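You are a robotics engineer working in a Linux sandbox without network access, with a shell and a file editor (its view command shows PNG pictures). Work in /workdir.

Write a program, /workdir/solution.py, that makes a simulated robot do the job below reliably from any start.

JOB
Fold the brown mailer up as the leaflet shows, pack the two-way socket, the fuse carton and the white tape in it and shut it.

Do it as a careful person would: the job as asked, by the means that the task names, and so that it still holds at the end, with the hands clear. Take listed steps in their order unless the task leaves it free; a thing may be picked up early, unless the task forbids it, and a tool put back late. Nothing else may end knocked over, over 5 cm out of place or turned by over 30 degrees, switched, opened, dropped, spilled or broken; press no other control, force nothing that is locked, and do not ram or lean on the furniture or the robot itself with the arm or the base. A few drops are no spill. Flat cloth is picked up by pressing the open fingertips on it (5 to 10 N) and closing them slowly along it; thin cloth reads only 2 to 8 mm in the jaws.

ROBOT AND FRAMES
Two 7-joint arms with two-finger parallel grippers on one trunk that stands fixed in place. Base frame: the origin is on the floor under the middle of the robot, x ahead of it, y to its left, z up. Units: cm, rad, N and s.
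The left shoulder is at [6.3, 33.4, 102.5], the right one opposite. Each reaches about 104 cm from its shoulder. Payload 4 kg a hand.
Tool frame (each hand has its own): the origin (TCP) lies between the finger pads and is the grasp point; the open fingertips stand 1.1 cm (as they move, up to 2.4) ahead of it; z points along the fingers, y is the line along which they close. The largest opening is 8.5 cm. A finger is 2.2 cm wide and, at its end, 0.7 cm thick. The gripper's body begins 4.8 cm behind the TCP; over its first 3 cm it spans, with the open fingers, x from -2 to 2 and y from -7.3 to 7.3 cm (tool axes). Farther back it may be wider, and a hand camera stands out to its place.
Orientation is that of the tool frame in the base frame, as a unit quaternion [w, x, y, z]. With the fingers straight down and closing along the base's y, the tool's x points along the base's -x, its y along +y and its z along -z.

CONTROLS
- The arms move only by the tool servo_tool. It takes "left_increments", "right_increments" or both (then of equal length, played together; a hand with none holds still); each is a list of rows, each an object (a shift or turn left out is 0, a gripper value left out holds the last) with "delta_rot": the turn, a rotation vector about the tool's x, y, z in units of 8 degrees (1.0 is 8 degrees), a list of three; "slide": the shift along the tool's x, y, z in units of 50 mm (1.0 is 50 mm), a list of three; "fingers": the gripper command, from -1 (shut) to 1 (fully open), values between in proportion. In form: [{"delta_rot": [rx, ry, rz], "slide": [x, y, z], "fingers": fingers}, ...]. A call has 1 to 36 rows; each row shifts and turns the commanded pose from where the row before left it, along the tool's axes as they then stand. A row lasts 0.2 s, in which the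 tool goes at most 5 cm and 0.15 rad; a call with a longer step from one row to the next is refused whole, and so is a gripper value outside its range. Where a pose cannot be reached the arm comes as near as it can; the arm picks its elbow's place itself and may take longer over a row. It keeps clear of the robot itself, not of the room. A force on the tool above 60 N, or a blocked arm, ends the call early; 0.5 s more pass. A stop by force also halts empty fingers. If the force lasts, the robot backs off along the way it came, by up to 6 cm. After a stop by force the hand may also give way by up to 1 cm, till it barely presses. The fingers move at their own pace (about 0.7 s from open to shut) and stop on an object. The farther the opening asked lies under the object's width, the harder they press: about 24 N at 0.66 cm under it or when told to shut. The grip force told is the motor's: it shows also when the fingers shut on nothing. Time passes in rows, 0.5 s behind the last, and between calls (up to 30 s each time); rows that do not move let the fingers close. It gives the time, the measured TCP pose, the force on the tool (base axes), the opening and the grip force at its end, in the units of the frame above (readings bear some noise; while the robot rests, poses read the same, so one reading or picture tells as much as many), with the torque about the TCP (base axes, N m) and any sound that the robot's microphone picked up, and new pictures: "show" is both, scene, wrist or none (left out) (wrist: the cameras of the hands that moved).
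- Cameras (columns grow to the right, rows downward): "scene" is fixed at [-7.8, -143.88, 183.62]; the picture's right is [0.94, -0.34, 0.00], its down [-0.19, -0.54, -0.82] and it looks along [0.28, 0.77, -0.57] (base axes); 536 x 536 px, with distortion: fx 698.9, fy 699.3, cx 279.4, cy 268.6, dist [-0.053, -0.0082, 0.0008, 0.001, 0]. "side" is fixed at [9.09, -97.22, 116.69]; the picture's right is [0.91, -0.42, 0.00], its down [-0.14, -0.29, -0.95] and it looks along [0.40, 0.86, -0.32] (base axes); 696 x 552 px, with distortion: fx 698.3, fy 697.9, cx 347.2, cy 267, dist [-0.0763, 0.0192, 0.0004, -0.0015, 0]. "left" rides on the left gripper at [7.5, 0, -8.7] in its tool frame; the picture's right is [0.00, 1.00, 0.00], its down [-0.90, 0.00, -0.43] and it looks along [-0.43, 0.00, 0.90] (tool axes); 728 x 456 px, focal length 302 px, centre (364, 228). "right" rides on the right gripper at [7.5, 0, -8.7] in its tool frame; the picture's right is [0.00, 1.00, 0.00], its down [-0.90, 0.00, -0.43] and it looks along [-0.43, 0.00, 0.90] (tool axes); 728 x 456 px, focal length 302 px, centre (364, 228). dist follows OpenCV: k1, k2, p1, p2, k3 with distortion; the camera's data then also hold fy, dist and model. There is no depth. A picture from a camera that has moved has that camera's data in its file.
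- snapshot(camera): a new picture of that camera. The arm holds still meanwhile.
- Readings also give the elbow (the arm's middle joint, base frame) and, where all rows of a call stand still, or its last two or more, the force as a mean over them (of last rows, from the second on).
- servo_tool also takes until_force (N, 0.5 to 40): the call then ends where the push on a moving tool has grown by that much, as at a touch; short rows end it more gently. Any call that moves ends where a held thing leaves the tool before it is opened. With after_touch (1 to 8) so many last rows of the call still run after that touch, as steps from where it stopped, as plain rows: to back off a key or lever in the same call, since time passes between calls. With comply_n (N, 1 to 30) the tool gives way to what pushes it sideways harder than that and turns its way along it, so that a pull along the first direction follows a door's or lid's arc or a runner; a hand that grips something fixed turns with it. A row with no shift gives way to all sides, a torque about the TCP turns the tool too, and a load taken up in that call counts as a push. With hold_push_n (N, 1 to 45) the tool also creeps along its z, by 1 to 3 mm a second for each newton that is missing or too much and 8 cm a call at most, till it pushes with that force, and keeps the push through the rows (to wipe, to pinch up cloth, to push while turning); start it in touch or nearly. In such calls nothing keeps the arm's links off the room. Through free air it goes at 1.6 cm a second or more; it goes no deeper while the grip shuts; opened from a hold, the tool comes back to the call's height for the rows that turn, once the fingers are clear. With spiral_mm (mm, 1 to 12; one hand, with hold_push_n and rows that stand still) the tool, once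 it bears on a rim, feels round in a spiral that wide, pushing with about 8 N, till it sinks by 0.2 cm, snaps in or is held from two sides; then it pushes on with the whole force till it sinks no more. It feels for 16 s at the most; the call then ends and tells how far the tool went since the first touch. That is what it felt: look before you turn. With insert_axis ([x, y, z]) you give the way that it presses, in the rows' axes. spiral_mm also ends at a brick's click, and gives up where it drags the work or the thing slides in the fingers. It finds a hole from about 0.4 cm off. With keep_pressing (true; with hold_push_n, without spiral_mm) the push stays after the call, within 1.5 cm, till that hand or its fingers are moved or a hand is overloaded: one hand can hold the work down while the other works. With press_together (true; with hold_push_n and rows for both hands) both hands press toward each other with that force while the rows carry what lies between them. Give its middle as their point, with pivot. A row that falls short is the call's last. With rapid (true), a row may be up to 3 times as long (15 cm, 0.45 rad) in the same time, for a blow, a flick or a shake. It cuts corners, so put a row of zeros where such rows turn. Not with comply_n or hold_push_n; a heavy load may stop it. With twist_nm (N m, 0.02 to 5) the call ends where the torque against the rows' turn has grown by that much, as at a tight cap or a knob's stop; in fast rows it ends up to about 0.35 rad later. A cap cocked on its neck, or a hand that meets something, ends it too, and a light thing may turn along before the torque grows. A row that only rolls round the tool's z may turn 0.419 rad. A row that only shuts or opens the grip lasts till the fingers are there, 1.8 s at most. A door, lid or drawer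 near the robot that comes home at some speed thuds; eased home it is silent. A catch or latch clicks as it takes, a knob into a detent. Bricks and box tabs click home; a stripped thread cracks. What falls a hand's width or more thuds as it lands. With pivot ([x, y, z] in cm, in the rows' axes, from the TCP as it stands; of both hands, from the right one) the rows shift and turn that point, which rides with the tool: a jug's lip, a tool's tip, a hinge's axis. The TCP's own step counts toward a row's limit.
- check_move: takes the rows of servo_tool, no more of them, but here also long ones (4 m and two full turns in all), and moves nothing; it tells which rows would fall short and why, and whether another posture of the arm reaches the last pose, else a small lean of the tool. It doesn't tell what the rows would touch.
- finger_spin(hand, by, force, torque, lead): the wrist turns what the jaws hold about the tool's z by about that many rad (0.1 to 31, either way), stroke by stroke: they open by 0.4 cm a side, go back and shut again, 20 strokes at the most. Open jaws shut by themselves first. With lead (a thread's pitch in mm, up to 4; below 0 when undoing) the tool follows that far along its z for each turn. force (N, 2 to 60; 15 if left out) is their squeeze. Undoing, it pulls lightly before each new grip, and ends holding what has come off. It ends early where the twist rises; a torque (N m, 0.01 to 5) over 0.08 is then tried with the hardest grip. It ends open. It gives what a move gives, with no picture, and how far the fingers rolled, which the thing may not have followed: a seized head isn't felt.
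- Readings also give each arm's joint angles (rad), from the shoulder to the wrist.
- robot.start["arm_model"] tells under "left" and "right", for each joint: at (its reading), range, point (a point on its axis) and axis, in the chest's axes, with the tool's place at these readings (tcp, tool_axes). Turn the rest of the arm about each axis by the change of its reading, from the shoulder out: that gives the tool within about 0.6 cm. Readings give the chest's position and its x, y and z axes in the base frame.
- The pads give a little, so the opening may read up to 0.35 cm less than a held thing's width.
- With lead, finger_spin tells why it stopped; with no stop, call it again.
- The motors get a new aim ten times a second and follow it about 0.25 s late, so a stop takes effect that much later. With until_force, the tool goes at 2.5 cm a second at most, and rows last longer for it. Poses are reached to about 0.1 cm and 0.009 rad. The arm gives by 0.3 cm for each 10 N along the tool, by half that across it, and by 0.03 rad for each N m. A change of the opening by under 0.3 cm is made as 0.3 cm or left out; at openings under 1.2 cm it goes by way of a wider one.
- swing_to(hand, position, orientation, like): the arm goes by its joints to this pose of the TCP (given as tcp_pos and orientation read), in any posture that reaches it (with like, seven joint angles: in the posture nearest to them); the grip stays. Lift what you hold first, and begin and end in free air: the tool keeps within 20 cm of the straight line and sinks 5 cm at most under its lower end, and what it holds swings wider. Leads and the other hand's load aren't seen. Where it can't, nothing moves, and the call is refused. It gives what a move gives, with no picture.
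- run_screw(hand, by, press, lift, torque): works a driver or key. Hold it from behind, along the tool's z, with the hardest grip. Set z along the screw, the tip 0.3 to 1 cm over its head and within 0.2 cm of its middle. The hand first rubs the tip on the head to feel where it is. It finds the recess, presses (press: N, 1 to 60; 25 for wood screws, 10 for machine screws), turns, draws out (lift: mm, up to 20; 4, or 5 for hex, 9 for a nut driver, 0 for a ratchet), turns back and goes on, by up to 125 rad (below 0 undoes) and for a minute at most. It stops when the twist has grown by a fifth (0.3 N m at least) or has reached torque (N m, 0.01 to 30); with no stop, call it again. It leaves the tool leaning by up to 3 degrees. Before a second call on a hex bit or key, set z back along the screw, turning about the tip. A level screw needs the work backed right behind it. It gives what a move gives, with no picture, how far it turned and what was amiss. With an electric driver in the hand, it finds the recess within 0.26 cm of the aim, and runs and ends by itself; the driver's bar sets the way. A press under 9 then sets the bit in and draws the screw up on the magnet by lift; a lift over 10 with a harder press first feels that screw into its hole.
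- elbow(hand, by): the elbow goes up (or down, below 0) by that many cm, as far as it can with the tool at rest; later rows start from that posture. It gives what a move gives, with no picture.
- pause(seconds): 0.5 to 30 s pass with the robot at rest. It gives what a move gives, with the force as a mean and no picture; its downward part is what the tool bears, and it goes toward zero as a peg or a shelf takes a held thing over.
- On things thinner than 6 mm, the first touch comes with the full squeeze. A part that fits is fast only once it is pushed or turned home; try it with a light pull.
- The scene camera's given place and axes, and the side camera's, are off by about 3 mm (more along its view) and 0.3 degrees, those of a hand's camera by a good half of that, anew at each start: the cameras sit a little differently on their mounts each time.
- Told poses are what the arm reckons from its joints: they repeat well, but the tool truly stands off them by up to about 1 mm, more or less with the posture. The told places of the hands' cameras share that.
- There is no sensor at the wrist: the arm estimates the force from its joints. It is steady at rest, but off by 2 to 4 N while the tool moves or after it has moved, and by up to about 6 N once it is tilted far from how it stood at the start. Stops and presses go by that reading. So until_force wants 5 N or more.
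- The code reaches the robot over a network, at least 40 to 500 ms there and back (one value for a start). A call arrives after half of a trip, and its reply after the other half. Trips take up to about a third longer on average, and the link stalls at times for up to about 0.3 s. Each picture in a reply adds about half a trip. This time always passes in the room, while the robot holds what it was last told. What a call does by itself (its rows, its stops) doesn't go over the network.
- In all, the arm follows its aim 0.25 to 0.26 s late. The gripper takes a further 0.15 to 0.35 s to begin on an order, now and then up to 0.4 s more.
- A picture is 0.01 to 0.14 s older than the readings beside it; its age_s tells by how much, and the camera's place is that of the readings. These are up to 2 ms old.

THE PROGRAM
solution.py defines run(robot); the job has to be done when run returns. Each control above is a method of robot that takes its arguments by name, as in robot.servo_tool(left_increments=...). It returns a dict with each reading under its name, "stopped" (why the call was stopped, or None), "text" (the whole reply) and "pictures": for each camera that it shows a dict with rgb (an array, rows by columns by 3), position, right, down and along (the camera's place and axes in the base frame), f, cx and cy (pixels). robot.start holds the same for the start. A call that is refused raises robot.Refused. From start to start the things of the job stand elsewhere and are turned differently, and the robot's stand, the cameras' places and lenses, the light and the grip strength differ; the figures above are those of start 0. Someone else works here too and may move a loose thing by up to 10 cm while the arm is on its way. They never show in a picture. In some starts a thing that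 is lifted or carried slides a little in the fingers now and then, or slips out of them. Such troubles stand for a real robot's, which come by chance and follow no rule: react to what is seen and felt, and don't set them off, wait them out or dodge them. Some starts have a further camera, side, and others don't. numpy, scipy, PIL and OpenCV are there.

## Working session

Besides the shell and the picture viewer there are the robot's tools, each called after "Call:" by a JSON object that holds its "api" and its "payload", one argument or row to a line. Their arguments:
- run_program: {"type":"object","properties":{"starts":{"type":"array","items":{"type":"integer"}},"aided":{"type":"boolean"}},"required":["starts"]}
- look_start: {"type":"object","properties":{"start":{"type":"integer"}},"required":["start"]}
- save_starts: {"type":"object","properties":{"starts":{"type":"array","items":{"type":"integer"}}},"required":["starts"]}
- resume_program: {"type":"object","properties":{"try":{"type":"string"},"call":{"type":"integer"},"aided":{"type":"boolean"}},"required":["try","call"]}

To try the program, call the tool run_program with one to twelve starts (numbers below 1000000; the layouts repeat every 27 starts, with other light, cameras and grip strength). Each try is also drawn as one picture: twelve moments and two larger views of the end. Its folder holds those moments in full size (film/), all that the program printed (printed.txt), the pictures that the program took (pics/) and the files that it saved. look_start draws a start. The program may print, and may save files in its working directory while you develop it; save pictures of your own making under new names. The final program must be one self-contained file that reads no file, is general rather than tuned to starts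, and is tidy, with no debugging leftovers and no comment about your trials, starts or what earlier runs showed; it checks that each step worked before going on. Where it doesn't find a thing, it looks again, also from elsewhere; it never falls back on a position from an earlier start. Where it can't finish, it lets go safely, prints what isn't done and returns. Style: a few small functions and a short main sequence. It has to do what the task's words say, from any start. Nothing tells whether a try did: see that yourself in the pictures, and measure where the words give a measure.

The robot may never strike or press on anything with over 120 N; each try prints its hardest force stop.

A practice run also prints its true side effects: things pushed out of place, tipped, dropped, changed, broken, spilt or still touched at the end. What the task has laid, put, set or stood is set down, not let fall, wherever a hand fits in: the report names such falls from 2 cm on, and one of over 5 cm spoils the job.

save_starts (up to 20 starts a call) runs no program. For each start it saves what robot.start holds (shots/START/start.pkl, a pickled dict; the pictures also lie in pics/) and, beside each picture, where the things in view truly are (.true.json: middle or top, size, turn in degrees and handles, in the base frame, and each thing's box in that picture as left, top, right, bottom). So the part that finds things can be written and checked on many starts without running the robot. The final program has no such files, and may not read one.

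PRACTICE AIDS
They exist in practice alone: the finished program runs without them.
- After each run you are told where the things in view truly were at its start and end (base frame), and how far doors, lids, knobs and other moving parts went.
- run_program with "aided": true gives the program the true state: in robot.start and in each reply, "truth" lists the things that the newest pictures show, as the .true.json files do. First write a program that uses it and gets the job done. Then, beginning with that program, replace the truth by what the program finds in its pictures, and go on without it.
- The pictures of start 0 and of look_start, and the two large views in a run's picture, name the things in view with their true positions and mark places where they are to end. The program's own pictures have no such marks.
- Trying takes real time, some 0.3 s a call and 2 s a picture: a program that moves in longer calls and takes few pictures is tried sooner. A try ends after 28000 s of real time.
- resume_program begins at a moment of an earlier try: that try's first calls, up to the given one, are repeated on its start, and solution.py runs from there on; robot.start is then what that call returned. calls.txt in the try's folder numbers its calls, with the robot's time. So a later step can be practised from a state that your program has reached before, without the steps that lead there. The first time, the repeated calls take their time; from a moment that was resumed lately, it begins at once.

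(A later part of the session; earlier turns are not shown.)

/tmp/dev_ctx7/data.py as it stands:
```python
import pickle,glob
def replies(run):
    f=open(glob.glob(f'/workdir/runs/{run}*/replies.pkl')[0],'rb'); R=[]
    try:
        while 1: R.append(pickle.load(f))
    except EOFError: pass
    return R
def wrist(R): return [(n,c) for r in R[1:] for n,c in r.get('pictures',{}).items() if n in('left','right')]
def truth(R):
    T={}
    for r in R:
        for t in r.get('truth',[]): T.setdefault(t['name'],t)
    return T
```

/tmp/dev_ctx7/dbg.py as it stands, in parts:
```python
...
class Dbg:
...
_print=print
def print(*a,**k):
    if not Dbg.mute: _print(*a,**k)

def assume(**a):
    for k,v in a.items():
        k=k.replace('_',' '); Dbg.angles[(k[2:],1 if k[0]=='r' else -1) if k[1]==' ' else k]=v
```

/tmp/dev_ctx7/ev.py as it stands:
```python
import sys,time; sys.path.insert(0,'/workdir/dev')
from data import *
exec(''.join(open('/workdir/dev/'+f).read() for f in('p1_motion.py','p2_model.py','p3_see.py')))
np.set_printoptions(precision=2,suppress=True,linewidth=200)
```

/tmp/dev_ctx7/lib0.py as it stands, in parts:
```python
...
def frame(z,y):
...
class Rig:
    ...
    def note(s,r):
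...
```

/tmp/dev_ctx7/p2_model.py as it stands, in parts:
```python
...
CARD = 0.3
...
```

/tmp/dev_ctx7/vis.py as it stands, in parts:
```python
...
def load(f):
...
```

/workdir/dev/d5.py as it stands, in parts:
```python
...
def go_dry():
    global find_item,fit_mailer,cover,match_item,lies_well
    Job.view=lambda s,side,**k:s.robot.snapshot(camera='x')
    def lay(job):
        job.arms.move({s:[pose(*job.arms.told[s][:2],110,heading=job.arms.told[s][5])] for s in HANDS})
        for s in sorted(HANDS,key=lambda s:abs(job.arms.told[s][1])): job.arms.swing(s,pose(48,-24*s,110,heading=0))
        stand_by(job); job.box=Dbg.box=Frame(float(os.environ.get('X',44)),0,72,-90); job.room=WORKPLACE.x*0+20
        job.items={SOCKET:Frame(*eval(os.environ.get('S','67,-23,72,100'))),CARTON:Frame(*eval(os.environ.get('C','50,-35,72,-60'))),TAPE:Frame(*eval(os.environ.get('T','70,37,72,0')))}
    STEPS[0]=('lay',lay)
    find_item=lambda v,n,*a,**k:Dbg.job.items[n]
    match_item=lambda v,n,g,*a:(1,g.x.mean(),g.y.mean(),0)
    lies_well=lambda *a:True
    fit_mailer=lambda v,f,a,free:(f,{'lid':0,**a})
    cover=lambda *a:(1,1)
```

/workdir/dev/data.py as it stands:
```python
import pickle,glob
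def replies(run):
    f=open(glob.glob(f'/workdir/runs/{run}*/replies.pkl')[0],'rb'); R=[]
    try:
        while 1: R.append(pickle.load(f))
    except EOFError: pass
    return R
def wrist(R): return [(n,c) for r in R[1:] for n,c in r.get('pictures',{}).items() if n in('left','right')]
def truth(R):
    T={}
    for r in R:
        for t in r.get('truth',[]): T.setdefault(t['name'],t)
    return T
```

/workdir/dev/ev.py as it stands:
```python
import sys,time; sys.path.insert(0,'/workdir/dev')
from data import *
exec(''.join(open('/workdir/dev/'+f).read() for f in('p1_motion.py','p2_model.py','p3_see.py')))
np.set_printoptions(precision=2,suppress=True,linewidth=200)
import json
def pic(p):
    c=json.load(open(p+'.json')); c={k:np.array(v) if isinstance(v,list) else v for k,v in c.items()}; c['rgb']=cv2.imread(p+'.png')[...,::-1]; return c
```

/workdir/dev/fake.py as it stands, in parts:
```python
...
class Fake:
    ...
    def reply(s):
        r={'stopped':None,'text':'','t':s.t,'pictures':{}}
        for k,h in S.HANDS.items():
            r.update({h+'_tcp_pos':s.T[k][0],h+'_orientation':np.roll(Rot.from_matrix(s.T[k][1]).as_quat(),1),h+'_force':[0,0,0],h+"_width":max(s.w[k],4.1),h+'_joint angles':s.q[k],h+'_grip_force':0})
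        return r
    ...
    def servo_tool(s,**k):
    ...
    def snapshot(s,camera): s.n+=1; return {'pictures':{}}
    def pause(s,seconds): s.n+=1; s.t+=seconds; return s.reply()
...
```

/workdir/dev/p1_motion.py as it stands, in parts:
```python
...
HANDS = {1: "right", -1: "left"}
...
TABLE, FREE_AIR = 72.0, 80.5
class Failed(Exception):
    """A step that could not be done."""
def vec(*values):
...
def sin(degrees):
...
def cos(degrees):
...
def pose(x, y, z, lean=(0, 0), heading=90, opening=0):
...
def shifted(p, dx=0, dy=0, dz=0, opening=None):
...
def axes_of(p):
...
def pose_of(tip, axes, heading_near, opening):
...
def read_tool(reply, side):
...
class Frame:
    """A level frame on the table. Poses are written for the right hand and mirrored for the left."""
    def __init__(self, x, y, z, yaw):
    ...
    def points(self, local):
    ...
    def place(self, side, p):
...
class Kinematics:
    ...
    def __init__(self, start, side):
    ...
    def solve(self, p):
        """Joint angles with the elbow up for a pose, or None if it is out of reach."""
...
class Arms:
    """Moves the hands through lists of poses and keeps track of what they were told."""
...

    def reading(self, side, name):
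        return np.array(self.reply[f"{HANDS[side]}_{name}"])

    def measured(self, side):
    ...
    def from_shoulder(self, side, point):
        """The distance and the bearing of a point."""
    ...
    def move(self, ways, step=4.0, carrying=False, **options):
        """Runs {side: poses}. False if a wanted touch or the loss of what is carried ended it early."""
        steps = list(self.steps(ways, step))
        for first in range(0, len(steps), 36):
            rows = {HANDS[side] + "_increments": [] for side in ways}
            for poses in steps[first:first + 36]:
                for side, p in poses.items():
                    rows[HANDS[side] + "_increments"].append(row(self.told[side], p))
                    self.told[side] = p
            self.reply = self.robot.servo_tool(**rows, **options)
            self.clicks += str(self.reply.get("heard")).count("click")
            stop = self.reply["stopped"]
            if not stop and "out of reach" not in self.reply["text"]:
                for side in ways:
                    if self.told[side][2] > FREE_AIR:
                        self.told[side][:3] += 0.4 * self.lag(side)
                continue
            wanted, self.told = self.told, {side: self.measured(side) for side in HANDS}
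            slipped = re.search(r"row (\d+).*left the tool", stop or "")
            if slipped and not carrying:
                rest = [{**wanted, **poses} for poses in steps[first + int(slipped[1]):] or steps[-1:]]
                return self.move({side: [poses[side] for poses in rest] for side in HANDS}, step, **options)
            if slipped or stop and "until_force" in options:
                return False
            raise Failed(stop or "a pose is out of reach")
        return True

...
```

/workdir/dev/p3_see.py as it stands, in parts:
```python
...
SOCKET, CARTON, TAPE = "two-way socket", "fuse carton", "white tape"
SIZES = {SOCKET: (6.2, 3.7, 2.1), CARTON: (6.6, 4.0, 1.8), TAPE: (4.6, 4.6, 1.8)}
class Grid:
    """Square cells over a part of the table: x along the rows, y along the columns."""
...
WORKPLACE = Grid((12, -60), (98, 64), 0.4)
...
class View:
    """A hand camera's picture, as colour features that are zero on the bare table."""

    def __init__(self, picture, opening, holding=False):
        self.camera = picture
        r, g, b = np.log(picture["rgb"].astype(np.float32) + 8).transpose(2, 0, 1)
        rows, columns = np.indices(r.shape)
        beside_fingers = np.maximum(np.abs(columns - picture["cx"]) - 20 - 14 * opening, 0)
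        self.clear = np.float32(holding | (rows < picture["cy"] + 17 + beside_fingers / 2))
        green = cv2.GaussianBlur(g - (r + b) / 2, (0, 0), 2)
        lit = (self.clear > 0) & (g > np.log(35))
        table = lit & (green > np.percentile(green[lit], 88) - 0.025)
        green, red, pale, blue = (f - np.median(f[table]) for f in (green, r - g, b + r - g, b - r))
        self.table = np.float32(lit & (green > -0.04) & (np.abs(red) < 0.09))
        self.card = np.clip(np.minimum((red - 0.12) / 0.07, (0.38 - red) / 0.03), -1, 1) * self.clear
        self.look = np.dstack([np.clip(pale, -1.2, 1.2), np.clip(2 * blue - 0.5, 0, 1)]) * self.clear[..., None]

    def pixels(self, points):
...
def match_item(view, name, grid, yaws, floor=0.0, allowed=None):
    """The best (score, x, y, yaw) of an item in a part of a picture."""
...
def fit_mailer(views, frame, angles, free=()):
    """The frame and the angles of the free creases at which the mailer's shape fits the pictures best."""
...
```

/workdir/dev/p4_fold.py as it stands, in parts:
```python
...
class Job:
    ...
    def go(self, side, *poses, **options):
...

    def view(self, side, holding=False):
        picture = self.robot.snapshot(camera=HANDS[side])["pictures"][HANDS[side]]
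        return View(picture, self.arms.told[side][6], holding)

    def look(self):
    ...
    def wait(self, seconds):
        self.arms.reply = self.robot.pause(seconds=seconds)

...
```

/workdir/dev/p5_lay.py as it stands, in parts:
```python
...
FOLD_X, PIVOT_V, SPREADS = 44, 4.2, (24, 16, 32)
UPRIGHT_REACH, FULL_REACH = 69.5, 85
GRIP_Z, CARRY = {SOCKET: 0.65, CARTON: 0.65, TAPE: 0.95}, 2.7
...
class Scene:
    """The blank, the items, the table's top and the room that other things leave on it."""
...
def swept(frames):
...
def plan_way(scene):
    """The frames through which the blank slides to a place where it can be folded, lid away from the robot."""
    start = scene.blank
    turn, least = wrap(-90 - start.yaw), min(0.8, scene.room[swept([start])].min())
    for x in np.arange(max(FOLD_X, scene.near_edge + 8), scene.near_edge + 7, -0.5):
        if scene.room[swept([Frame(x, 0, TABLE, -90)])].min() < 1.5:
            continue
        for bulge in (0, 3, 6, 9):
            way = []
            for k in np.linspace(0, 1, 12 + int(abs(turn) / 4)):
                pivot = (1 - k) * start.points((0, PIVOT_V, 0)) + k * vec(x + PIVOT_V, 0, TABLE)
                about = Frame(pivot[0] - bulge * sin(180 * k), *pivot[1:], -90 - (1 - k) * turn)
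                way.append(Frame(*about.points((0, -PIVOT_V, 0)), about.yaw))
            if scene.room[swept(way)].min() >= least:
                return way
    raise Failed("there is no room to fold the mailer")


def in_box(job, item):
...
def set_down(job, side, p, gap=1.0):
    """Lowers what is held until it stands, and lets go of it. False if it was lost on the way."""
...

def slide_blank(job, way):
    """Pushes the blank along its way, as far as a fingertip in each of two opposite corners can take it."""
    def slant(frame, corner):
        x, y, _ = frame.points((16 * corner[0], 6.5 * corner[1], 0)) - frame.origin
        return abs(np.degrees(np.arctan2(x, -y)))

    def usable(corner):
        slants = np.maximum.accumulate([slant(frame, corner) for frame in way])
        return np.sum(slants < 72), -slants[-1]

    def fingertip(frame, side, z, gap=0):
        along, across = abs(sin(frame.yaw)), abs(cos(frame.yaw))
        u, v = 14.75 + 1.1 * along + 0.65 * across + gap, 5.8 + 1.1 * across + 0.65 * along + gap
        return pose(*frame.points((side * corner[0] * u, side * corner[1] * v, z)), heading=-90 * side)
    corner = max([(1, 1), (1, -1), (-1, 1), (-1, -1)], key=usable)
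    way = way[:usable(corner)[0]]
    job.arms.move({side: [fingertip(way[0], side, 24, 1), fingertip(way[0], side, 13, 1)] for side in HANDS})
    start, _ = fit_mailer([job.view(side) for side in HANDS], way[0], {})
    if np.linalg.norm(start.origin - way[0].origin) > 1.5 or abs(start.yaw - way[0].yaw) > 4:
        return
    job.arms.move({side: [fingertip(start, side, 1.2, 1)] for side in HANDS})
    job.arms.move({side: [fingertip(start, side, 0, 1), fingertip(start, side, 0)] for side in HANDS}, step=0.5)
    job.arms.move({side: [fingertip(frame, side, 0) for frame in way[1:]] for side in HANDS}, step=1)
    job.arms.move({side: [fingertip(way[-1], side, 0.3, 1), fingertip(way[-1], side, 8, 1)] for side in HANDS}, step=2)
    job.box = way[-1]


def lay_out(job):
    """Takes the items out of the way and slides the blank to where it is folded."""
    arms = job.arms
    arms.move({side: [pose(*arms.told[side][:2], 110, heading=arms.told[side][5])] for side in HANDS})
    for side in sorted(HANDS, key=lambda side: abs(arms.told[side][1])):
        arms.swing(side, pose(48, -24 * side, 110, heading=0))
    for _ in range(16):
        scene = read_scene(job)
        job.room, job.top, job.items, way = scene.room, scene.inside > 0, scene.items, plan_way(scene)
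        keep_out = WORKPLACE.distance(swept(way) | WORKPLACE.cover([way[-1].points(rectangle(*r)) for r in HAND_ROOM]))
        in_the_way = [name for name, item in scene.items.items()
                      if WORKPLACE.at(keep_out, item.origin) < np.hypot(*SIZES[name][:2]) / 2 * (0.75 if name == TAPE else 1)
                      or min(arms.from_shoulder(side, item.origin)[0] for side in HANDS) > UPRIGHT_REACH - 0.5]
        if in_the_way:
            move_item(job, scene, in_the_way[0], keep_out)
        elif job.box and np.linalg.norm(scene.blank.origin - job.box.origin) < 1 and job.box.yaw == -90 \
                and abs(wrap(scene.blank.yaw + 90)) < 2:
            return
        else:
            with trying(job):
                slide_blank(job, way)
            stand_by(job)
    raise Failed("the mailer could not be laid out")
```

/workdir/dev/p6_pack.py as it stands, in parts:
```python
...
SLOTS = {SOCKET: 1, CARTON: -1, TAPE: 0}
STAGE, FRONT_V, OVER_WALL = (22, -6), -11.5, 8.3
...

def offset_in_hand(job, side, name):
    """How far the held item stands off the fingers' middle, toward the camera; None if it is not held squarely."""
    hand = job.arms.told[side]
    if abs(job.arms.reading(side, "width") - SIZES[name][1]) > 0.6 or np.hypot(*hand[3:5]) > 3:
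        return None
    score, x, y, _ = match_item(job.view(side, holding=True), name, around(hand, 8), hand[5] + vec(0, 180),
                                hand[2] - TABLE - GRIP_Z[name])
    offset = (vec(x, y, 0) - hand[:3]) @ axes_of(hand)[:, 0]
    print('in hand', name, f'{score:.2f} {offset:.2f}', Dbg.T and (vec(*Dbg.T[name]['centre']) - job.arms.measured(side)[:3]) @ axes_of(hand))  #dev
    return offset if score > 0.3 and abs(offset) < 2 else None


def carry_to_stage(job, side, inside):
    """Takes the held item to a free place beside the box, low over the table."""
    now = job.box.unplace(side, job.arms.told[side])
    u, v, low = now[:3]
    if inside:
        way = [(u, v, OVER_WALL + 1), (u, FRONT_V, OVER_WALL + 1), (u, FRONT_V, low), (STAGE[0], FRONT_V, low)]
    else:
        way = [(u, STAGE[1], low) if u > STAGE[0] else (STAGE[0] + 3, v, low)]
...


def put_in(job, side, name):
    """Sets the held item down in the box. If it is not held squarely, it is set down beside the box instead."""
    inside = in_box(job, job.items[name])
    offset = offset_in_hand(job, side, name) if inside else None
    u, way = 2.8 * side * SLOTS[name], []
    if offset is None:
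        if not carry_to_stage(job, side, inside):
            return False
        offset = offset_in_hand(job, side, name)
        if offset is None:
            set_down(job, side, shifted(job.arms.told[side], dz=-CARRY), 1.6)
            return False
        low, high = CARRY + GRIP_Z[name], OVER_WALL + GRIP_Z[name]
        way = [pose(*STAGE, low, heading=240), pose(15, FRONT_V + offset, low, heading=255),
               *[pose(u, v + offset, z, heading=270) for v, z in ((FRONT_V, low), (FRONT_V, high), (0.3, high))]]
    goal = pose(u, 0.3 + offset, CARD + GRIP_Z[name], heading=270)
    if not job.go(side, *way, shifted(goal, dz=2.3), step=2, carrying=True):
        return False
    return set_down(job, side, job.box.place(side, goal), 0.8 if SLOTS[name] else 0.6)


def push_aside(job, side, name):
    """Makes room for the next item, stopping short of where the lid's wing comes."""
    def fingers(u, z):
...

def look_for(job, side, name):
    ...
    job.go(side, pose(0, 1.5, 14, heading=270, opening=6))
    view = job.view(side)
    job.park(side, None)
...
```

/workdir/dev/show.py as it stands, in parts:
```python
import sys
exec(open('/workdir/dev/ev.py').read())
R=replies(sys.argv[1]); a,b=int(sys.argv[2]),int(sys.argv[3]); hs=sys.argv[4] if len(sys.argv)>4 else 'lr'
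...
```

View /tmp/a.png

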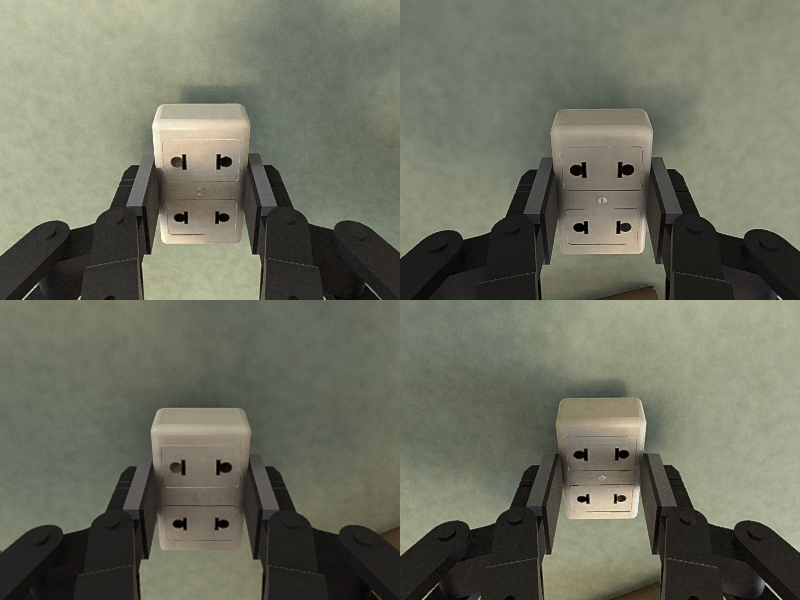

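```bash
cd /workdir; python3 - <<'E'
s=open('dev/p3_see.py').read()
s=s.replace("    def __init__(self, picture, opening, holding=False):","    def __init__(self, picture, opening):")
a=s.index("        rows, columns = np.indices(r.shape)"); b=s.index("        green = cv2.GaussianBlur")
s=s[:a]+'''        down, across = np.indices(r.shape) - vec(picture["cy"], picture["cx"])[:, None, None]
        above_fingers = down < 17 + np.maximum(np.abs(across) - 20 - 14 * opening, 0) / 2
        self.clear = np.float32(above_fingers | (np.abs(across) < 10.5 * opening - 2) & (down < 150))
'''+s[b:]
open('dev/p3_see.py','w').write(s)
s=open('dev/p4_fold.py').read()
s=s.replace('''    def view(self, side, holding=False):
        picture = self.robot.snapshot(camera=HANDS[side])["pictures"][HANDS[side]]
        return View(picture, self.arms.told[side][6], holding)
''','''    def view(self, side):
        picture = self.robot.snapshot(camera=HANDS[side])["pictures"][HANDS[side]]
        return View(picture, self.arms.reading(side, "width"))
''').replace("self.arms.reply = self.robot.pause(seconds=seconds)","self.arms.note(self.robot.pause(seconds=seconds))")
open('dev/p4_fold.py','w').write(s)
s=open('dev/p1_motion.py').read()
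s=s.replace('''            self.reply = self.robot.servo_tool(**rows, **options)
            self.clicks += str(self.reply.get("heard")).count("click")
''','''            self.note(self.robot.servo_tool(**rows, **options))
''').replace('''    def reading(self, side, name):''','''    def note(self, reply):
        self.reply = reply
        self.clicks += str(reply.get("heard")).count("click")

    def reading(self, side, name):''')
open('dev/p1_motion.py','w').write(s)
s=open('dev/p6_pack.py').read()
s=s.replace("job.view(side, holding=True)","job.view(side)")
open('dev/p6_pack.py','w').write(s)
E
cat > /tmp/e7.py <<'E'
exec(open('/workdir/dev/ev.py').read())
GZ={SOCKET: 0.65, CARTON: 0.65, TAPE: 0.95}
for run in sys.argv[1:]:
    R=replies(run); last=None; k=0
    for i,r in enumerate(R):
        if 'left_width' in r: last=r
        for h,c in r.get('pictures',{}).items():
            if h in('left','right') and i and 3<last[h+'_width']<5 and last[h+'_grip_force']>10:
                s=1 if h=='right' else -1; tcp,ax=read_tool(last,s); p=pose_of(tcp+ax[:,2]*2.4,ax,0,0)
                t=min([t for t in r['truth'] if t['name'] in SIZES],key=lambda t:np.linalg.norm(t['centre']-p[:3])); n=t['name']
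                m=match_item(View(c,last[h+'_width']),n,Grid(p[:2]-8,p[:2]+8,0.25),p[5]+vec(0,180),p[2]-72-GZ[n]); k+=1
                if k<3 or (t['centre']-p[:3])@ax[:,2]>0.2: print(run,i,n,f'{m[0]:.2f}',((vec(m[1],m[2],0)-p[:3])@ax)[:2],(t['centre']-p[:3])@ax)
E
python3 /tmp/e7.py 054_start0 054_start7 054_start3 054_start19
python3 - <<'E'
exec(open('/workdir/dev/ev.py').read())
for p,z in (('052_start0/pics/354_right',86),('053_start0/pics/357_right',75)):
    v=View(pic('/workdir/runs/'+p),4); c=v.camera['position']
    g=Grid((c[0]+0.5,c[1]-7),(c[0]+14.5,c[1]+7),0.25)
    print(c[0]+7.5, match_item(v,CARTON,g,vec(0,180),z-72-0.65))
E
python3 dev/show.py 054_start19 73 79 lr | cut -c1-260;  python3 dev/show.py 054_start3 323 331 r "socket" | cut -c1-200; python3 dev/show.py 054_start0 383 395 r "socket"| cut -c1-200
```

```text
054_start0 289 two-way socket 0.26 [-1.7   3.34] [ 0.01  0.07 -0.52]
054_start0 314 two-way socket 0.19 [-1.35 -3.52] [-0.31 -0.02 -0.58]
054_start0 446 two-way socket 0.17 [-1.45 -3.03] [-0.14  0.03  0.88]
054_start7 297 two-way socket 0.46 [-0.11  0.17] [-0.2   0.06 -0.55]
054_start7 322 two-way socket 0.49 [0.12 0.09] [-0.17 -0.01 -0.46]
054_start3 305 two-way socket 0.35 [0.18 0.28] [-0.07 -0.04 -0.48]
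054_start3 352 two-way socket 0.31 [-0.16  0.19] [-0.1  -0.1  -0.62]
054_start19 343 two-way socket 0.34 [-0.62  0.24] [-0.31  0.09 -0.47]
054_start19 368 two-way socket 0.33 [2.35 0.29] [-0.18  0.03 -0.55]
53.0 (np.float32(0.3805441), np.float64(52.5), np.float64(-0.13999999999999968), np.float64(0.0))
52.05 (np.float32(0.291862), np.float64(51.8), np.float64(4.09), np.float64(180.0))
74 141.4 r tip[63.94 -1.07  1.29] jaw[63.94 -1.07  1.29] w0.0 F[0.7 0.7 0.9] l tip[48.98 33.23  1.21] jaw[48.98 33.23  1.21] w0.0 F[-0.3 -1.7  0. ] 
75 143.2 r tip[63.82  0.24  0.05] jaw[63.82  0.24  0.05] w0.0 F[-1.7  0.   0.2] l tip[49.   31.82 -0.01] jaw[49.   31.82 -0.01] w0.0 F[-0.3  0.8  0.6] 
76 149.4 r tip[67.49  6.48  0.  ] jaw[67.49  6.48  0.  ] w0.0 F[-0.3 -0.4  0.8] l tip[36.25 19.36  0.02] jaw[36.25 19.36  0.02] w0.0 F[-0.5 -0.7 -0.7] 
77 152.0 r tip[68.33  5.5   6.05] jaw[68.33  5.5   6.05] w0.0 F[-0.9  0.9  0.6] l tip[35.24 20.37  7.99] jaw[35.24 20.37  7.99] w0.0 F[-0.5 -1.  -0.6] 
78 154.9 r tip[68.14  5.28  9.75] jaw[68.14  5.28  9.75] w0.0 F[-1.3  1.1  0.4] l tip[35.22 20.37  7.98] jaw[35.22 20.37  7.98] w0.0 F[-0.4 -1.  -0.5] 
79 157.2 r tip[68.14  5.26  9.75] jaw[68.14  5.26  9.75] w0.0 F[-1.   1.2  1.2] l tip[35.21 20.39 17.05] jaw[35.21 20.39 17.05] w0.0 F[ 0.2 -0.9 -0.1] 
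323 953.4 r tip[ 47.31 -22.26   9.06] jaw[ 44.63 -20.84   9.07] w6.05 F[-0.6 -0.3  1.8] 
       M[47.1, -22.2]62.0
       M[47.1, -22.2]62.0
325 955.1 r tip[ 47.1  -22.16   3.42] jaw[ 44.42 -20.75   3.43] w6.05 F[-2.8 -0.9 -1.2] 
       M[52.2, -21.3]61.0
326 957.1 r tip[ 47.02 -22.19   0.58] jaw[ 44.35 -20.78   0.58] w6.05 F[-3.   0.  -0.1] 
       M[54.6, -20.8]61.0
327 959.8 r tip[ 47.03 -22.14   0.69] jaw[ 47.03 -22.14   0.69] w0.0 F[-2.1 -0.6 -0.8] 
       M[54.6, -20.8]61.0
328 962.6 r tip[ 47.08 -22.16   0.67] jaw[ 44.35 -20.72   0.67] w6.16 F[-2.6 -1.1 -0.9] 
       M[54.6, -20.8]61.0
329 964.1 r tip[ 47.03 -22.17   9.  ] jaw[ 44.31 -20.73   9.  ] w6.16 F[-3.8 -1.2  0.5] 
       M[54.6, -20.8]61.0
       M[54.6, -20.8]61.0
331 965.8 r tip[ 47.02 -22.26  13.99] jaw[ 44.3  -20.82  13.99] w6.16 F[-2.9 -2.6  0.6] 
       M[54.6, -20.8]61.0
       M[47.1, -21.7]-116.0
384 1031.6 r tip[ 46.75 -21.91   3.47] jaw[ 44.07 -20.61   3.47] w5.95 F[ 0.6 -0.2  0.3] 
       M[47.1, -21.7]-116.0
385 1033.5 r tip[ 46.78 -21.97   0.61] jaw[ 44.1  -20.68   0.61] w5.95 F[ 1.1 -0.5  1.7] 
       M[47.1, -21.7]-116.0
386 1035.8 r tip[ 46.83 -22.01   0.76] jaw[ 45.17 -21.21   0.76] w3.67 F[ 0.9 -1.   1.1] 
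       M[47.0, -21.7]-116.0
387 1037.1 r tip[ 46.79 -21.97   3.37] jaw[ 45.62 -21.4    3.37] w2.6 F[ 1.8 -2.7  0. ] stopped in row 3 (right hand): the held thing left the tool;
       M[46.8, -21.5]-120.0
388 1039.9 r tip[ 46.84 -21.96   3.35] jaw[ 44.11 -20.63   3.35] w6.08 F[ 1.6 -2.6  1.2] 
       M[46.8, -21.5]-120.0
389 1041.2 r tip[ 46.8  -21.94   9.  ] jaw[ 44.07 -20.61   9.  ] w6.08 F[-1.8 -0.6  2.5] 
       M[46.8, -21.5]-120.0
       M[46.8, -21.5]-120.0
391 1042.7 r tip[ 46.62 -21.77   3.42] jaw[ 43.98 -20.25   3.42] w6.08 F[-0.2 -0.5  0.8] 
       M[46.8, -21.5]-120.0
392 1044.7 r tip[ 46.6  -21.71   0.6 ] jaw[ 43.97 -20.19   0.6 ] w6.08 F[ 0.5 -0.9  2.3] 
       M[46.8, -21.5]-120.0
393 1047.1 r tip[ 46.6  -21.75   0.69] jaw[ 45.01 -20.83   0.69] w3.67 F[-1.  -0.5  1.1] 
       M[46.8, -21.5]-120.0
394 1048.4 r tip[ 46.59 -21.77   3.41] jaw[ 45.   -20.85   3.41] w3.67 F[-0.4 -3.1 -0.2] 
       M[46.8, -21.5]-120.0
395 1050.0 r tip[ 47.01 -21.97   3.38] jaw[ 45.42 -21.06   3.38] w3.67 F[ 0.6 -2.   0.9] 
       M[47.2, -21.7]-120.0
```

```bash
cd /workdir; cat > /tmp/e7.py <<'E'
exec(open('/workdir/dev/ev.py').read())
GZ={SOCKET: 0.65, CARTON: 0.65, TAPE: 0.95}
for run in sys.argv[1:]:
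    R=replies(run); last=None; k=0
    for i,r in enumerate(R):
        if 'left_width' in r: last=r
        for h,c in r.get('pictures',{}).items():
            if h in('left','right') and i and 3<last[h+'_width']<5 and last[h+'_grip_force']>10:
                s=1 if h=='right' else -1; tcp,ax=read_tool(last,s); p=pose_of(tcp+ax[:,2]*2.4,ax,0,0)
                t=min([t for t in r['truth'] if t['name'] in SIZES],key=lambda t:np.linalg.norm(t['centre']-p[:3])); n=t['name']
                v=View(c,last[h+'_width']); along=np.arange(0.5,7,0.1)
                cols,rows=np.int32(v.pixels(p[:3]+np.outer(along,ax[:,0])-(0,0,GZ[n]))).T
                b=v.table[rows,cols]; k+=1
                if k<3 or (t['centre']-p[:3])@ax[:,2]>0.2: print(run,i,n,''.join('.#'[x<.5] for x in b.tolist()),f'{0.5+0.1*(b<.5).sum()-SIZES[n][0]/2:.2f}',(t['centre']-p[:3])@ax)
E
python3 /tmp/e7.py 054_start0 054_start7 054_start3 054_start19
```

```text
054_start0 289 two-way socket #######################..#....................................... -0.20 [ 0.01  0.07 -0.52]
054_start0 314 two-way socket ################................................................. -1.00 [-0.31 -0.02 -0.58]
054_start0 446 two-way socket ######################.#..#.#.................................... -0.10 [-0.14  0.03  0.88]
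054_start7 297 two-way socket #################................................................ -0.90 [-0.2   0.06 -0.55]
054_start7 322 two-way socket ##################............................................... -0.80 [-0.17 -0.01 -0.46]
054_start3 305 two-way socket ################..........#####.##.#............................. -0.20 [-0.07 -0.04 -0.48]
054_start3 352 two-way socket ################...........##.#.###.............................. -0.40 [-0.1  -0.1  -0.62]
054_start19 343 two-way socket ################................................................. -1.00 [-0.31  0.09 -0.47]
054_start19 368 two-way socket #################................................................ -0.90 [-0.18  0.03 -0.55]
```

```bash
cd /workdir; python3 dev/show.py 054_start19 88 95 lr "mailer" | cut -c1-230; for s in 0 7 3; do grep -E "slide|read_scene|Trouble" runs/054_start$s/printed.txt | cut -c1-110; done; ls shots | tr '\n' ' '
```

```text
88 176.0 r tip[36.02  4.56 13.19] jaw[36.02  4.56 13.19] w0.0 F[-0.5  0.1  0.4] l tip[68.43 21.36 12.93] jaw[68.43 21.36 12.93] w0.0 F[ 0.4 -0.6  1.1] 
       M[51.9, 12.9]-178.0
       M[51.9, 12.9]-178.0
       M[51.9, 12.9]-178.0
91 178.5 r tip[35.88  4.63  1.32] jaw[35.88  4.63  1.32] w0.0 F[-0.8  0.   0.5] l tip[68.17 21.49  1.14] jaw[68.17 21.49  1.14] w0.0 F[0.7 0.4 0.6] 
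       M[51.9, 12.9]-178.0
92 180.2 r tip[36.85  5.64  0.19] jaw[36.85  5.64  0.19] w0.0 F[-0.1 -0.4  1.8] l tip[67.24 20.39  0.  ] jaw[67.24 20.39  0.  ] w0.0 F[-0.8  0.2 -0.5] 
       M[51.9, 13.0]-178.0
93 188.1 r tip[ 45.6  -13.55   0.28] jaw[ 45.6  -13.55   0.28] w0.0 F[-3.3 -0.2  6.8] l tip[44.79 21.05  0.02] jaw[44.79 21.05  0.02] w0.0 F[ 1.5 -0.1  0.2] 
       M[42.8, 3.7]-120.0
94 191.8 r tip[ 50.28 -15.72   0.28] jaw[ 50.28 -15.72   0.28] w0.0 F[-3.   0.3  8.5] l tip[37.74 15.92  0.27] jaw[37.74 15.92  0.27] w0.0 F[2.1 3.2 8. ] 
       M[42.0, -0.1]-102.0
95 193.4 r tip[ 51.36 -16.72   8.06] jaw[ 51.36 -16.72   8.06] w0.0 F[-0.7 -0.4  0.3] l tip[36.57 16.81  7.96] jaw[36.57 16.81  7.96] w0.0 F[-0.4 -0.4 -0.8] 
       M[42.0, -0.2]-102.0
#10 read_scene (30.7,-16.3,-94) e(-0.30,-0.10,-0.6) edge 21 two-(53.8,-25.5,244) fuse(64.8,-31.8,78) whit(44.4
#30 read_scene (30.8,-16.2,-94) e(-0.20,0.00,-0.6) edge 21 two-(55.2,-34.0,244) fuse(64.9,-31.8,78) whit(44.4,
#50 read_scene (30.8,-16.3,-93) e(-0.25,-0.10,-0.4) edge 21 two-(55.3,-34.0,244) fuse(64.8,-31.8,78) whit(46.3
#57 slide_blank (30.7,-16.3,-93)(37.5,-0.0,-90)(37.5,-0.0,-90)
#65 read_scene (37.4,-0.2,-90) e(-0.15,-0.15,-0.4) edge 21 two-(55.2,-34.0,244) fuse(64.8,-31.8,78) whit(46.4,
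#10 read_scene (59.1,-5.1,116) e(0.00,-0.15,-0.2) edge 31 two-(70.3,-34.7,250) fuse(54.4,-35.9,38) whit(70.0,1
#30 read_scene (59.2,-5.1,116) e(0.05,-0.10,-0.2) edge 32 two-(70.4,-34.7,250) fuse(54.4,-35.9,38) whit(70.2,3
#38 slide_blank (59.1,-5.1,-244)(44.0,-0.0,-90)(52.2,0.2,-178)
#46 read_scene (53.1,2.6,173) e(0.05,0.00,-0.6) edge 32 two-(70.3,-34.7,250) fuse(54.4,-35.9,38) whit(70.2,37.
#53 slide_blank (53.1,2.6,-187)(44.0,-0.0,-90)(52.1,2.8,-178)
#61 read_scene (52.2,2.7,-178) e(0.05,0.00,-0.4) edge 32 two-(70.3,-34.7,250) fuse(54.4,-35.9,38) whit(70.2,37
#69 slide_blank (52.2,2.7,-178)(44.0,-0.0,-90)(44.0,-0.0,-90)
#77 read_scene (44.1,-0.0,-90) e(0.00,-0.05,0.0) edge 32 two-(70.3,-34.7,250) fuse(54.4,-35.9,38) whit(70.2,37
#10 read_scene (35.1,2.3,-129) e(0.05,-0.10,-0.2) edge 22 two-(58.4,-20.5,242) fuse(49.3,-18.2,134) whit(55.2,
#30 read_scene (35.1,2.3,-129) e(0.05,-0.10,-0.2) edge 22 two-(59.5,-23.2,242) fuse(49.3,-18.2,134) whit(55.2,
#50 read_scene (35.0,2.2,-129) e(0.00,-0.15,0.0) edge 22 two-(59.5,-23.2,242) fuse(46.9,35.0,134) whit(55.2,27
#70 read_scene (35.0,2.2,-129) e(0.05,-0.15,0.0) edge 22 two-(59.5,-23.2,242) fuse(46.9,35.1,134) whit(57.1,37
#77 slide_blank (35.0,2.2,-129)(39.0,-0.0,-90)(39.0,-0.0,-90)
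#85 read_scene (38.8,-0.1,-91) e(0.00,-0.20,0.2) edge 22 two-(59.5,-23.2,242) fuse(46.9,35.0,134) whit(57.1,37
0 1 10 11 12 13 14 15 16 17 18 19 2 20 21 22 23 24 25 26 3 4 5 6 7 8 9 
```

```bash
cd /workdir; python3 - <<'E'
s=open('dev/p5_lay.py').read()
a=s.index('def slide_blank'); b=s.index('def lay_out')
s=s[:a]+'''def in_corner(frame, corner, side, z=-0.25, gap=0):
    """The shut fingertips in a corner between a side wall and an ear."""
    along, across = abs(sin(frame.yaw)), abs(cos(frame.yaw))
    u, v = 14.75 + 1.1 * along + 0.65 * across + gap, 5.8 + 1.1 * across + 0.65 * along + gap
    return pose(*frame.points((side * corner[0] * u, side * corner[1] * v, z)), heading=-90 * side)


def choose_corner(arms, way):
    """The two opposite corners by which the hands take the blank farthest, and that part of the way."""
    def usable(corner):
        tips = np.array([[in_corner(frame, corner, side)[:2] for side in HANDS] for frame in way])
        slants = np.abs(np.degrees(np.arctan2(*((tips[:, 0] - tips[:, 1]) * (1, -1)).T)))
        reach = [max(arms.from_shoulder(side, tip)[0] for side, tip in zip(HANDS, both)) for both in tips]
        return np.argmin([*(slants < 72) & np.less(reach, UPRIGHT_REACH + 2), False]), -slants.max()
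    corner = max([(1, 1), (1, -1), (-1, 1), (-1, -1)], key=usable)
    return corner, way[:usable(corner)[0]]


def slide_blank(job, way):
    """Pushes the blank along its way with a fingertip in each of two opposite corners."""
    def tips(frames, *place):
        return {side: [in_corner(frame, corner, side, *place) for frame in frames] for side in HANDS}
    corner, way = choose_corner(job.arms, way)
    if len(way) < 2:
        raise Failed("the blank is out of reach")
    job.arms.move(tips(way[:1], 13, 1))
    start, _ = fit_mailer([job.view(side) for side in HANDS], way[0], {})
    if np.linalg.norm(start.origin - way[0].origin) > 1.5 or abs(start.yaw - way[0].yaw) > 4:
        return
    job.arms.move(tips([start], 1.2, 1))
    job.arms.move(tips([start], -0.25, 1), step=0.5)
    job.arms.move(tips([start, *way[1:]]), step=0.8)
    job.arms.move(tips(way[-1:], 0.3, 1))
    job.arms.move(tips(way[-1:], 8, 1), step=2)
    job.box = way[-1]


'''+s[b:]
open('dev/p5_lay.py','w').write(s)
s=open('dev/p6_pack.py').read()
a=s.index('def offset_in_hand'); b=s.index('def carry_to_stage')
s=s[:a]+'''def held_squarely(job, side, name):
    return abs(job.arms.reading(side, "width") - SIZES[name][1]) < 0.6 and np.hypot(*job.arms.told[side][3:5]) < 3


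def offset_in_hand(job, side, name):
    """How far the held item stands off the fingers' middle toward the camera, from how much table it hides."""
    hand, view, along = job.arms.told[side], job.view(side), np.arange(0.5, 7, 0.1)
    columns, rows = np.int32(view.pixels(hand[:3] + (0, 0, 0.35) + np.outer(along, axes_of(hand)[:, 0]))).T
    offset = along[0] + 0.1 * np.sum(view.table[rows, columns] < 0.5) - SIZES[name][0] / 2
    print('in hand', name, f'{offset:.2f}', Dbg.T and (vec(*Dbg.T[name]['centre']) - job.arms.measured(side)[:3]) @ axes_of(hand))  #dev
    return np.clip(offset, -1.5, 1.5) if abs(offset) > 0.7 else 0


'''+s[b:]
a=s.index('def put_in'); b=s.index('def push_aside')
s=s[:a]+'''def put_in(job, side, name):
    """Sets the held item down in the box. If it is not held squarely, it is set down beside the box instead."""
    inside, square = in_box(job, job.items[name]), held_squarely(job, side, name)
    u, offset, way = 2.8 * side * SLOTS[name], 0, []
    if not (inside and square):
        if not carry_to_stage(job, side, inside):
            return False
        if not square:
            set_down(job, side, shifted(job.arms.told[side], dz=-CARRY), 1.6)
            return False
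        offset, low, high = offset_in_hand(job, side, name), CARRY + GRIP_Z[name], OVER_WALL + GRIP_Z[name]
        way = [pose(*STAGE, low, heading=240), pose(15, FRONT_V + offset, low, heading=255),
               *[pose(u, v + offset, z, heading=270) for v, z in ((FRONT_V, low), (FRONT_V, high), (0.3, high))]]
    goal = pose(u, 0.3 + offset, CARD + GRIP_Z[name], heading=270)
    if not job.go(side, *way, shifted(goal, dz=2.3), step=2, carrying=True):
        return False
    return set_down(job, side, job.box.place(side, goal), 0.8 if SLOTS[name] else 0.6)


'''+s[b:]
open('dev/p6_pack.py','w').write(s)
s=open('dev/d5.py').read()
s=s.replace("global find_item,fit_mailer,cover,match_item,lies_well","global find_item,fit_mailer,cover,offset_in_hand,lies_well").replace("    match_item=lambda v,n,g,*a:(1,g.x.mean(),g.y.mean(),0)\n","    offset_in_hand=lambda *a:0\n")
open('dev/d5.py','w').write(s)
E
cat > /tmp/e8.py <<'E'
exec(open('/workdir/dev/ev.py').read())
exec(open('/workdir/dev/p4_fold.py').read()); exec(open('/workdir/dev/p5_lay.py').read())
class Sc: pass
for n in range(27):
    st=pickle.load(open(f'/workdir/shots/{n}/start.pkl','rb'))
    T={x['name']:x for f in glob.glob(f'/workdir/shots/{n}/pics/*.true.json') for x in (lambda t:t if isinstance(t,list) else t['things'])(json.load(open(f)))}
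    class Rb: start=st
    a=Arms(Rb); s=Sc(); m=T['brown mailer']; s.blank=Frame(*m['centre'][:2],72,m['yaw']); s.room=WORKPLACE.x*0+20; s.near_edge=30; o=[]
    for k in range(5):
        way=plan_way(s); c,w=choose_corner(a,way)
        if len(w)<2: o.append('STUCK'); break
        bad=[(HANDS[sd][0],i,z) for sd in HANDS for i,z in ((0,13),(0,0),(len(w)//2,0),(-1,0),(-1,8)) if a.kinematics[sd].solve(in_corner(w[i],c,sd,z,1)) is None]
        o.append(f"({w[0].origin[0]:.0f},{w[0].origin[1]:.0f},{w[0].yaw:.0f}){c}{len(w)}/{len(way)}{bad or ''}")
        s.blank=w[-1]
        if len(w)==len(way): break
    print(n,*o)
E
python3 /tmp/e8.py
```

```text
0 (31,-16,-93)(1, 1)12/12
1 (47,12,-94)(1, 1)13/13
2 (42,-11,-106)(1, 1)16/16
3 (35,2,-129)(1, 1)21/21
4 (54,-12,-102)(1, 1)15/15
5 (55,6,-87)(1, -1)12/12
6 (39,-2,-69)(1, -1)17/17
7 (59,-5,-244)(-1, 1)23/50 (52,0,-175)(1, 1)33/33
8 (59,-12,-42)(1, -1)24/24
9 (51,4,-56)(1, -1)20/20
10 (38,5,-106)(1, 1)16/16
11 (43,2,-123)(1, 1)20/20
12 (48,-10,-123)(1, 1)20/20
13 (53,-7,-88)(1, -1)12/12
14 (48,-3,-124)(1, 1)20/20
15 (42,7,-107)(1, 1)16/16
16 (54,11,-76)(1, -1)15/15
17 (48,-2,-118)(1, 1)19/19
18 (39,3,-110)(1, 1)17/17
19 (56,16,-221)(-1, 1)10/44 STUCK
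20 (49,2,-64)(1, -1)18/18
21 (51,11,-215)(-1, 1)14/43 (48,9,-176)(1, 1)33/33
22 (43,-8,-112)(1, 1)17/17
23 (46,4,-131)(1, 1)22/22
24 (53,-4,-47)(1, -1)22/22
25 (37,4,-62)(1, -1)19/19
26 (38,-8,-83)(1, -1)13/13
```

```bash
cd /workdir; python3 - <<'E'
s=open('dev/p5_lay.py').read()
s=s.replace('''                pivot = (1 - k) * start.points((0, PIVOT_V, 0)) + k * vec(x + PIVOT_V, 0, TABLE)
''','''                pivot = goal + (1 - k) ** 2 * (start.points((0, PIVOT_V, 0)) - goal)
''').replace('''        if scene.room[swept([Frame(x, 0, TABLE, -90)])].min() < 1.5:
            continue
''','''        if scene.room[swept([Frame(x, 0, TABLE, -90)])].min() < 1.5:
            continue
        goal = vec(x + PIVOT_V, 0, TABLE)
''').replace("np.linspace(0, 1, 12 + int(abs(turn) / 4))","np.linspace(0, 1, 16 + int(abs(turn) / 4))")
open('dev/p5_lay.py','w').write(s)
E
python3 /tmp/e8.py | grep -E "^(7|19|21|8|24) |STUCK|\["
cat > /tmp/e9.py <<'E'
exec(open('/workdir/dev/ev.py').read())
exec(open('/workdir/dev/p4_fold.py').read()); exec(open('/workdir/dev/p5_lay.py').read())
for run in sys.argv[1:]:
    R=replies(run); V=[View(c,8.5) for n,c in wrist(R)[:4]]; s=Scene(V); w=plan_way(s)
    print(run,s.near_edge,[tuple(np.round([*f.origin[:2],f.yaw]).astype(int).tolist()) for f in w[::len(w)//4]],s.room[swept(w)].min())
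E
python3 /tmp/e9.py 054_start0 054_start7 054_start3 054_start19; ls runs | grep -E "^04[5-7]"
```

```text
7 (59,-5,-244)(-1, 1)25/54 (50,2,-174)(1, 1)37/37
8 (59,-12,-42)(1, -1)28/28
19 (56,16,-221)(-1, 1)17/48 (50,10,-176)(1, 1)37/37
21 (51,11,-215)(-1, 1)16/47 (48,7,-174)(1, 1)37/37
24 (53,-4,-47)(1, -1)26/26
045_start1
046_start0
046_start11
046_start13
046_start16
046_start19
046_start22
046_start24
046_start3
046_start7
046_start9
047_start0
047_start13
047_start7Traceback (most recent call last):
  File "/tmp/e9.py", line 4, in <module>
    R=replies(run); V=[View(c,8.5) for n,c in wrist(R)[:4]]; s=Scene(V); w=plan_way(s)
                                                                           ~~~~~~~~^^^
  File "<string>", line 83, in plan_way
Failed: there is no room to fold the mailer
```

```bash
cd /workdir; sed -i 's/View(c,8.5)/View(c,0)/' /tmp/e9.py; python3 /tmp/e9.py 054_start0 054_start7 054_start3 054_start19 046_start11 046_start13 046_start16 046_start22 046_start24 046_start9; dev/all; FROM=9999 dev/dry 0 | tail -3
```

```text
054_start0 21.200000000000003 [(31, -16, -94), (34, -9, -93), (36, -3, -92), (38, -1, -91)] 1.6
054_start7 31.200000000000003 [(59, -5, -244), (54, 0, -206), (49, 2, -169), (46, 2, -131), (44, 0, -93)] 5.2000003
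054_start3 21.6 [(35, 2, -129), (37, 2, -119), (38, 1, -110), (39, 1, -100), (39, 0, -90)] 1.6
054_start19 32.0 [(57, 16, -221), (52, 11, -188), (48, 7, -154), (45, 3, -121)] 9.6
046_start11 31.200000000000003 [(43, 2, -122), (44, 2, -114), (44, 1, -105), (44, 1, -97)] 9.587599
046_start13 36.8 [(53, -7, -88), (49, -4, -89), (47, -1, -89), (45, 0, -90)] 5.6
046_start16 36.400000000000006 [(54, 12, -76), (50, 7, -79), (47, 3, -82), (45, 1, -85), (45, 0, -88)] 1.75752
046_start22 31.6 [(43, -8, -112), (44, -4, -107), (44, -2, -101), (44, 0, -96), (44, 0, -90)] 10.31504
046_start24 31.6 [(53, -4, -47), (49, -3, -57), (46, -2, -68), (45, -1, -78), (44, 0, -88)] 4.4
046_start9 31.6 [(51, 4, -56), (48, 2, -65), (46, 0, -74), (44, 0, -83)] 3.51504
time 1110.7 calls 379
```

```bash
cd /workdir; python3 - <<'E'
s=open('dev/dbg.py').read()
s=s.replace('''    if not Dbg.mute: _print(*a,**k)
''','''    if not Dbg.mute:
        with open('log.txt','a') as f: _print(*a,file=f)
        if str(a[0]).startswith(('Trouble','Stopped','The mailer')): _print(*a)
''')
open('dev/dbg.py','w').write(s)
E
cat > dev/lg <<'E'
#!/bin/bash
# lg RUN : condensed log
for d in /workdir/runs/$1*; do echo "== $(basename $d)"; grep -vE "^prise|^pressed|heard: click, click$|read_scene|find_spot|put_in True" $d/log.txt | sed -E 's/ M\(.*//; s/two-way //; s/fuse //; s/white //; s/the commanded pose.*//' | awk -v all="$2" '/LOOK ok/ && all=="" {next} {print}' | cut -c1-170; done
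E
chmod +x dev/lg; dev/all
```

```text
(no output)
```

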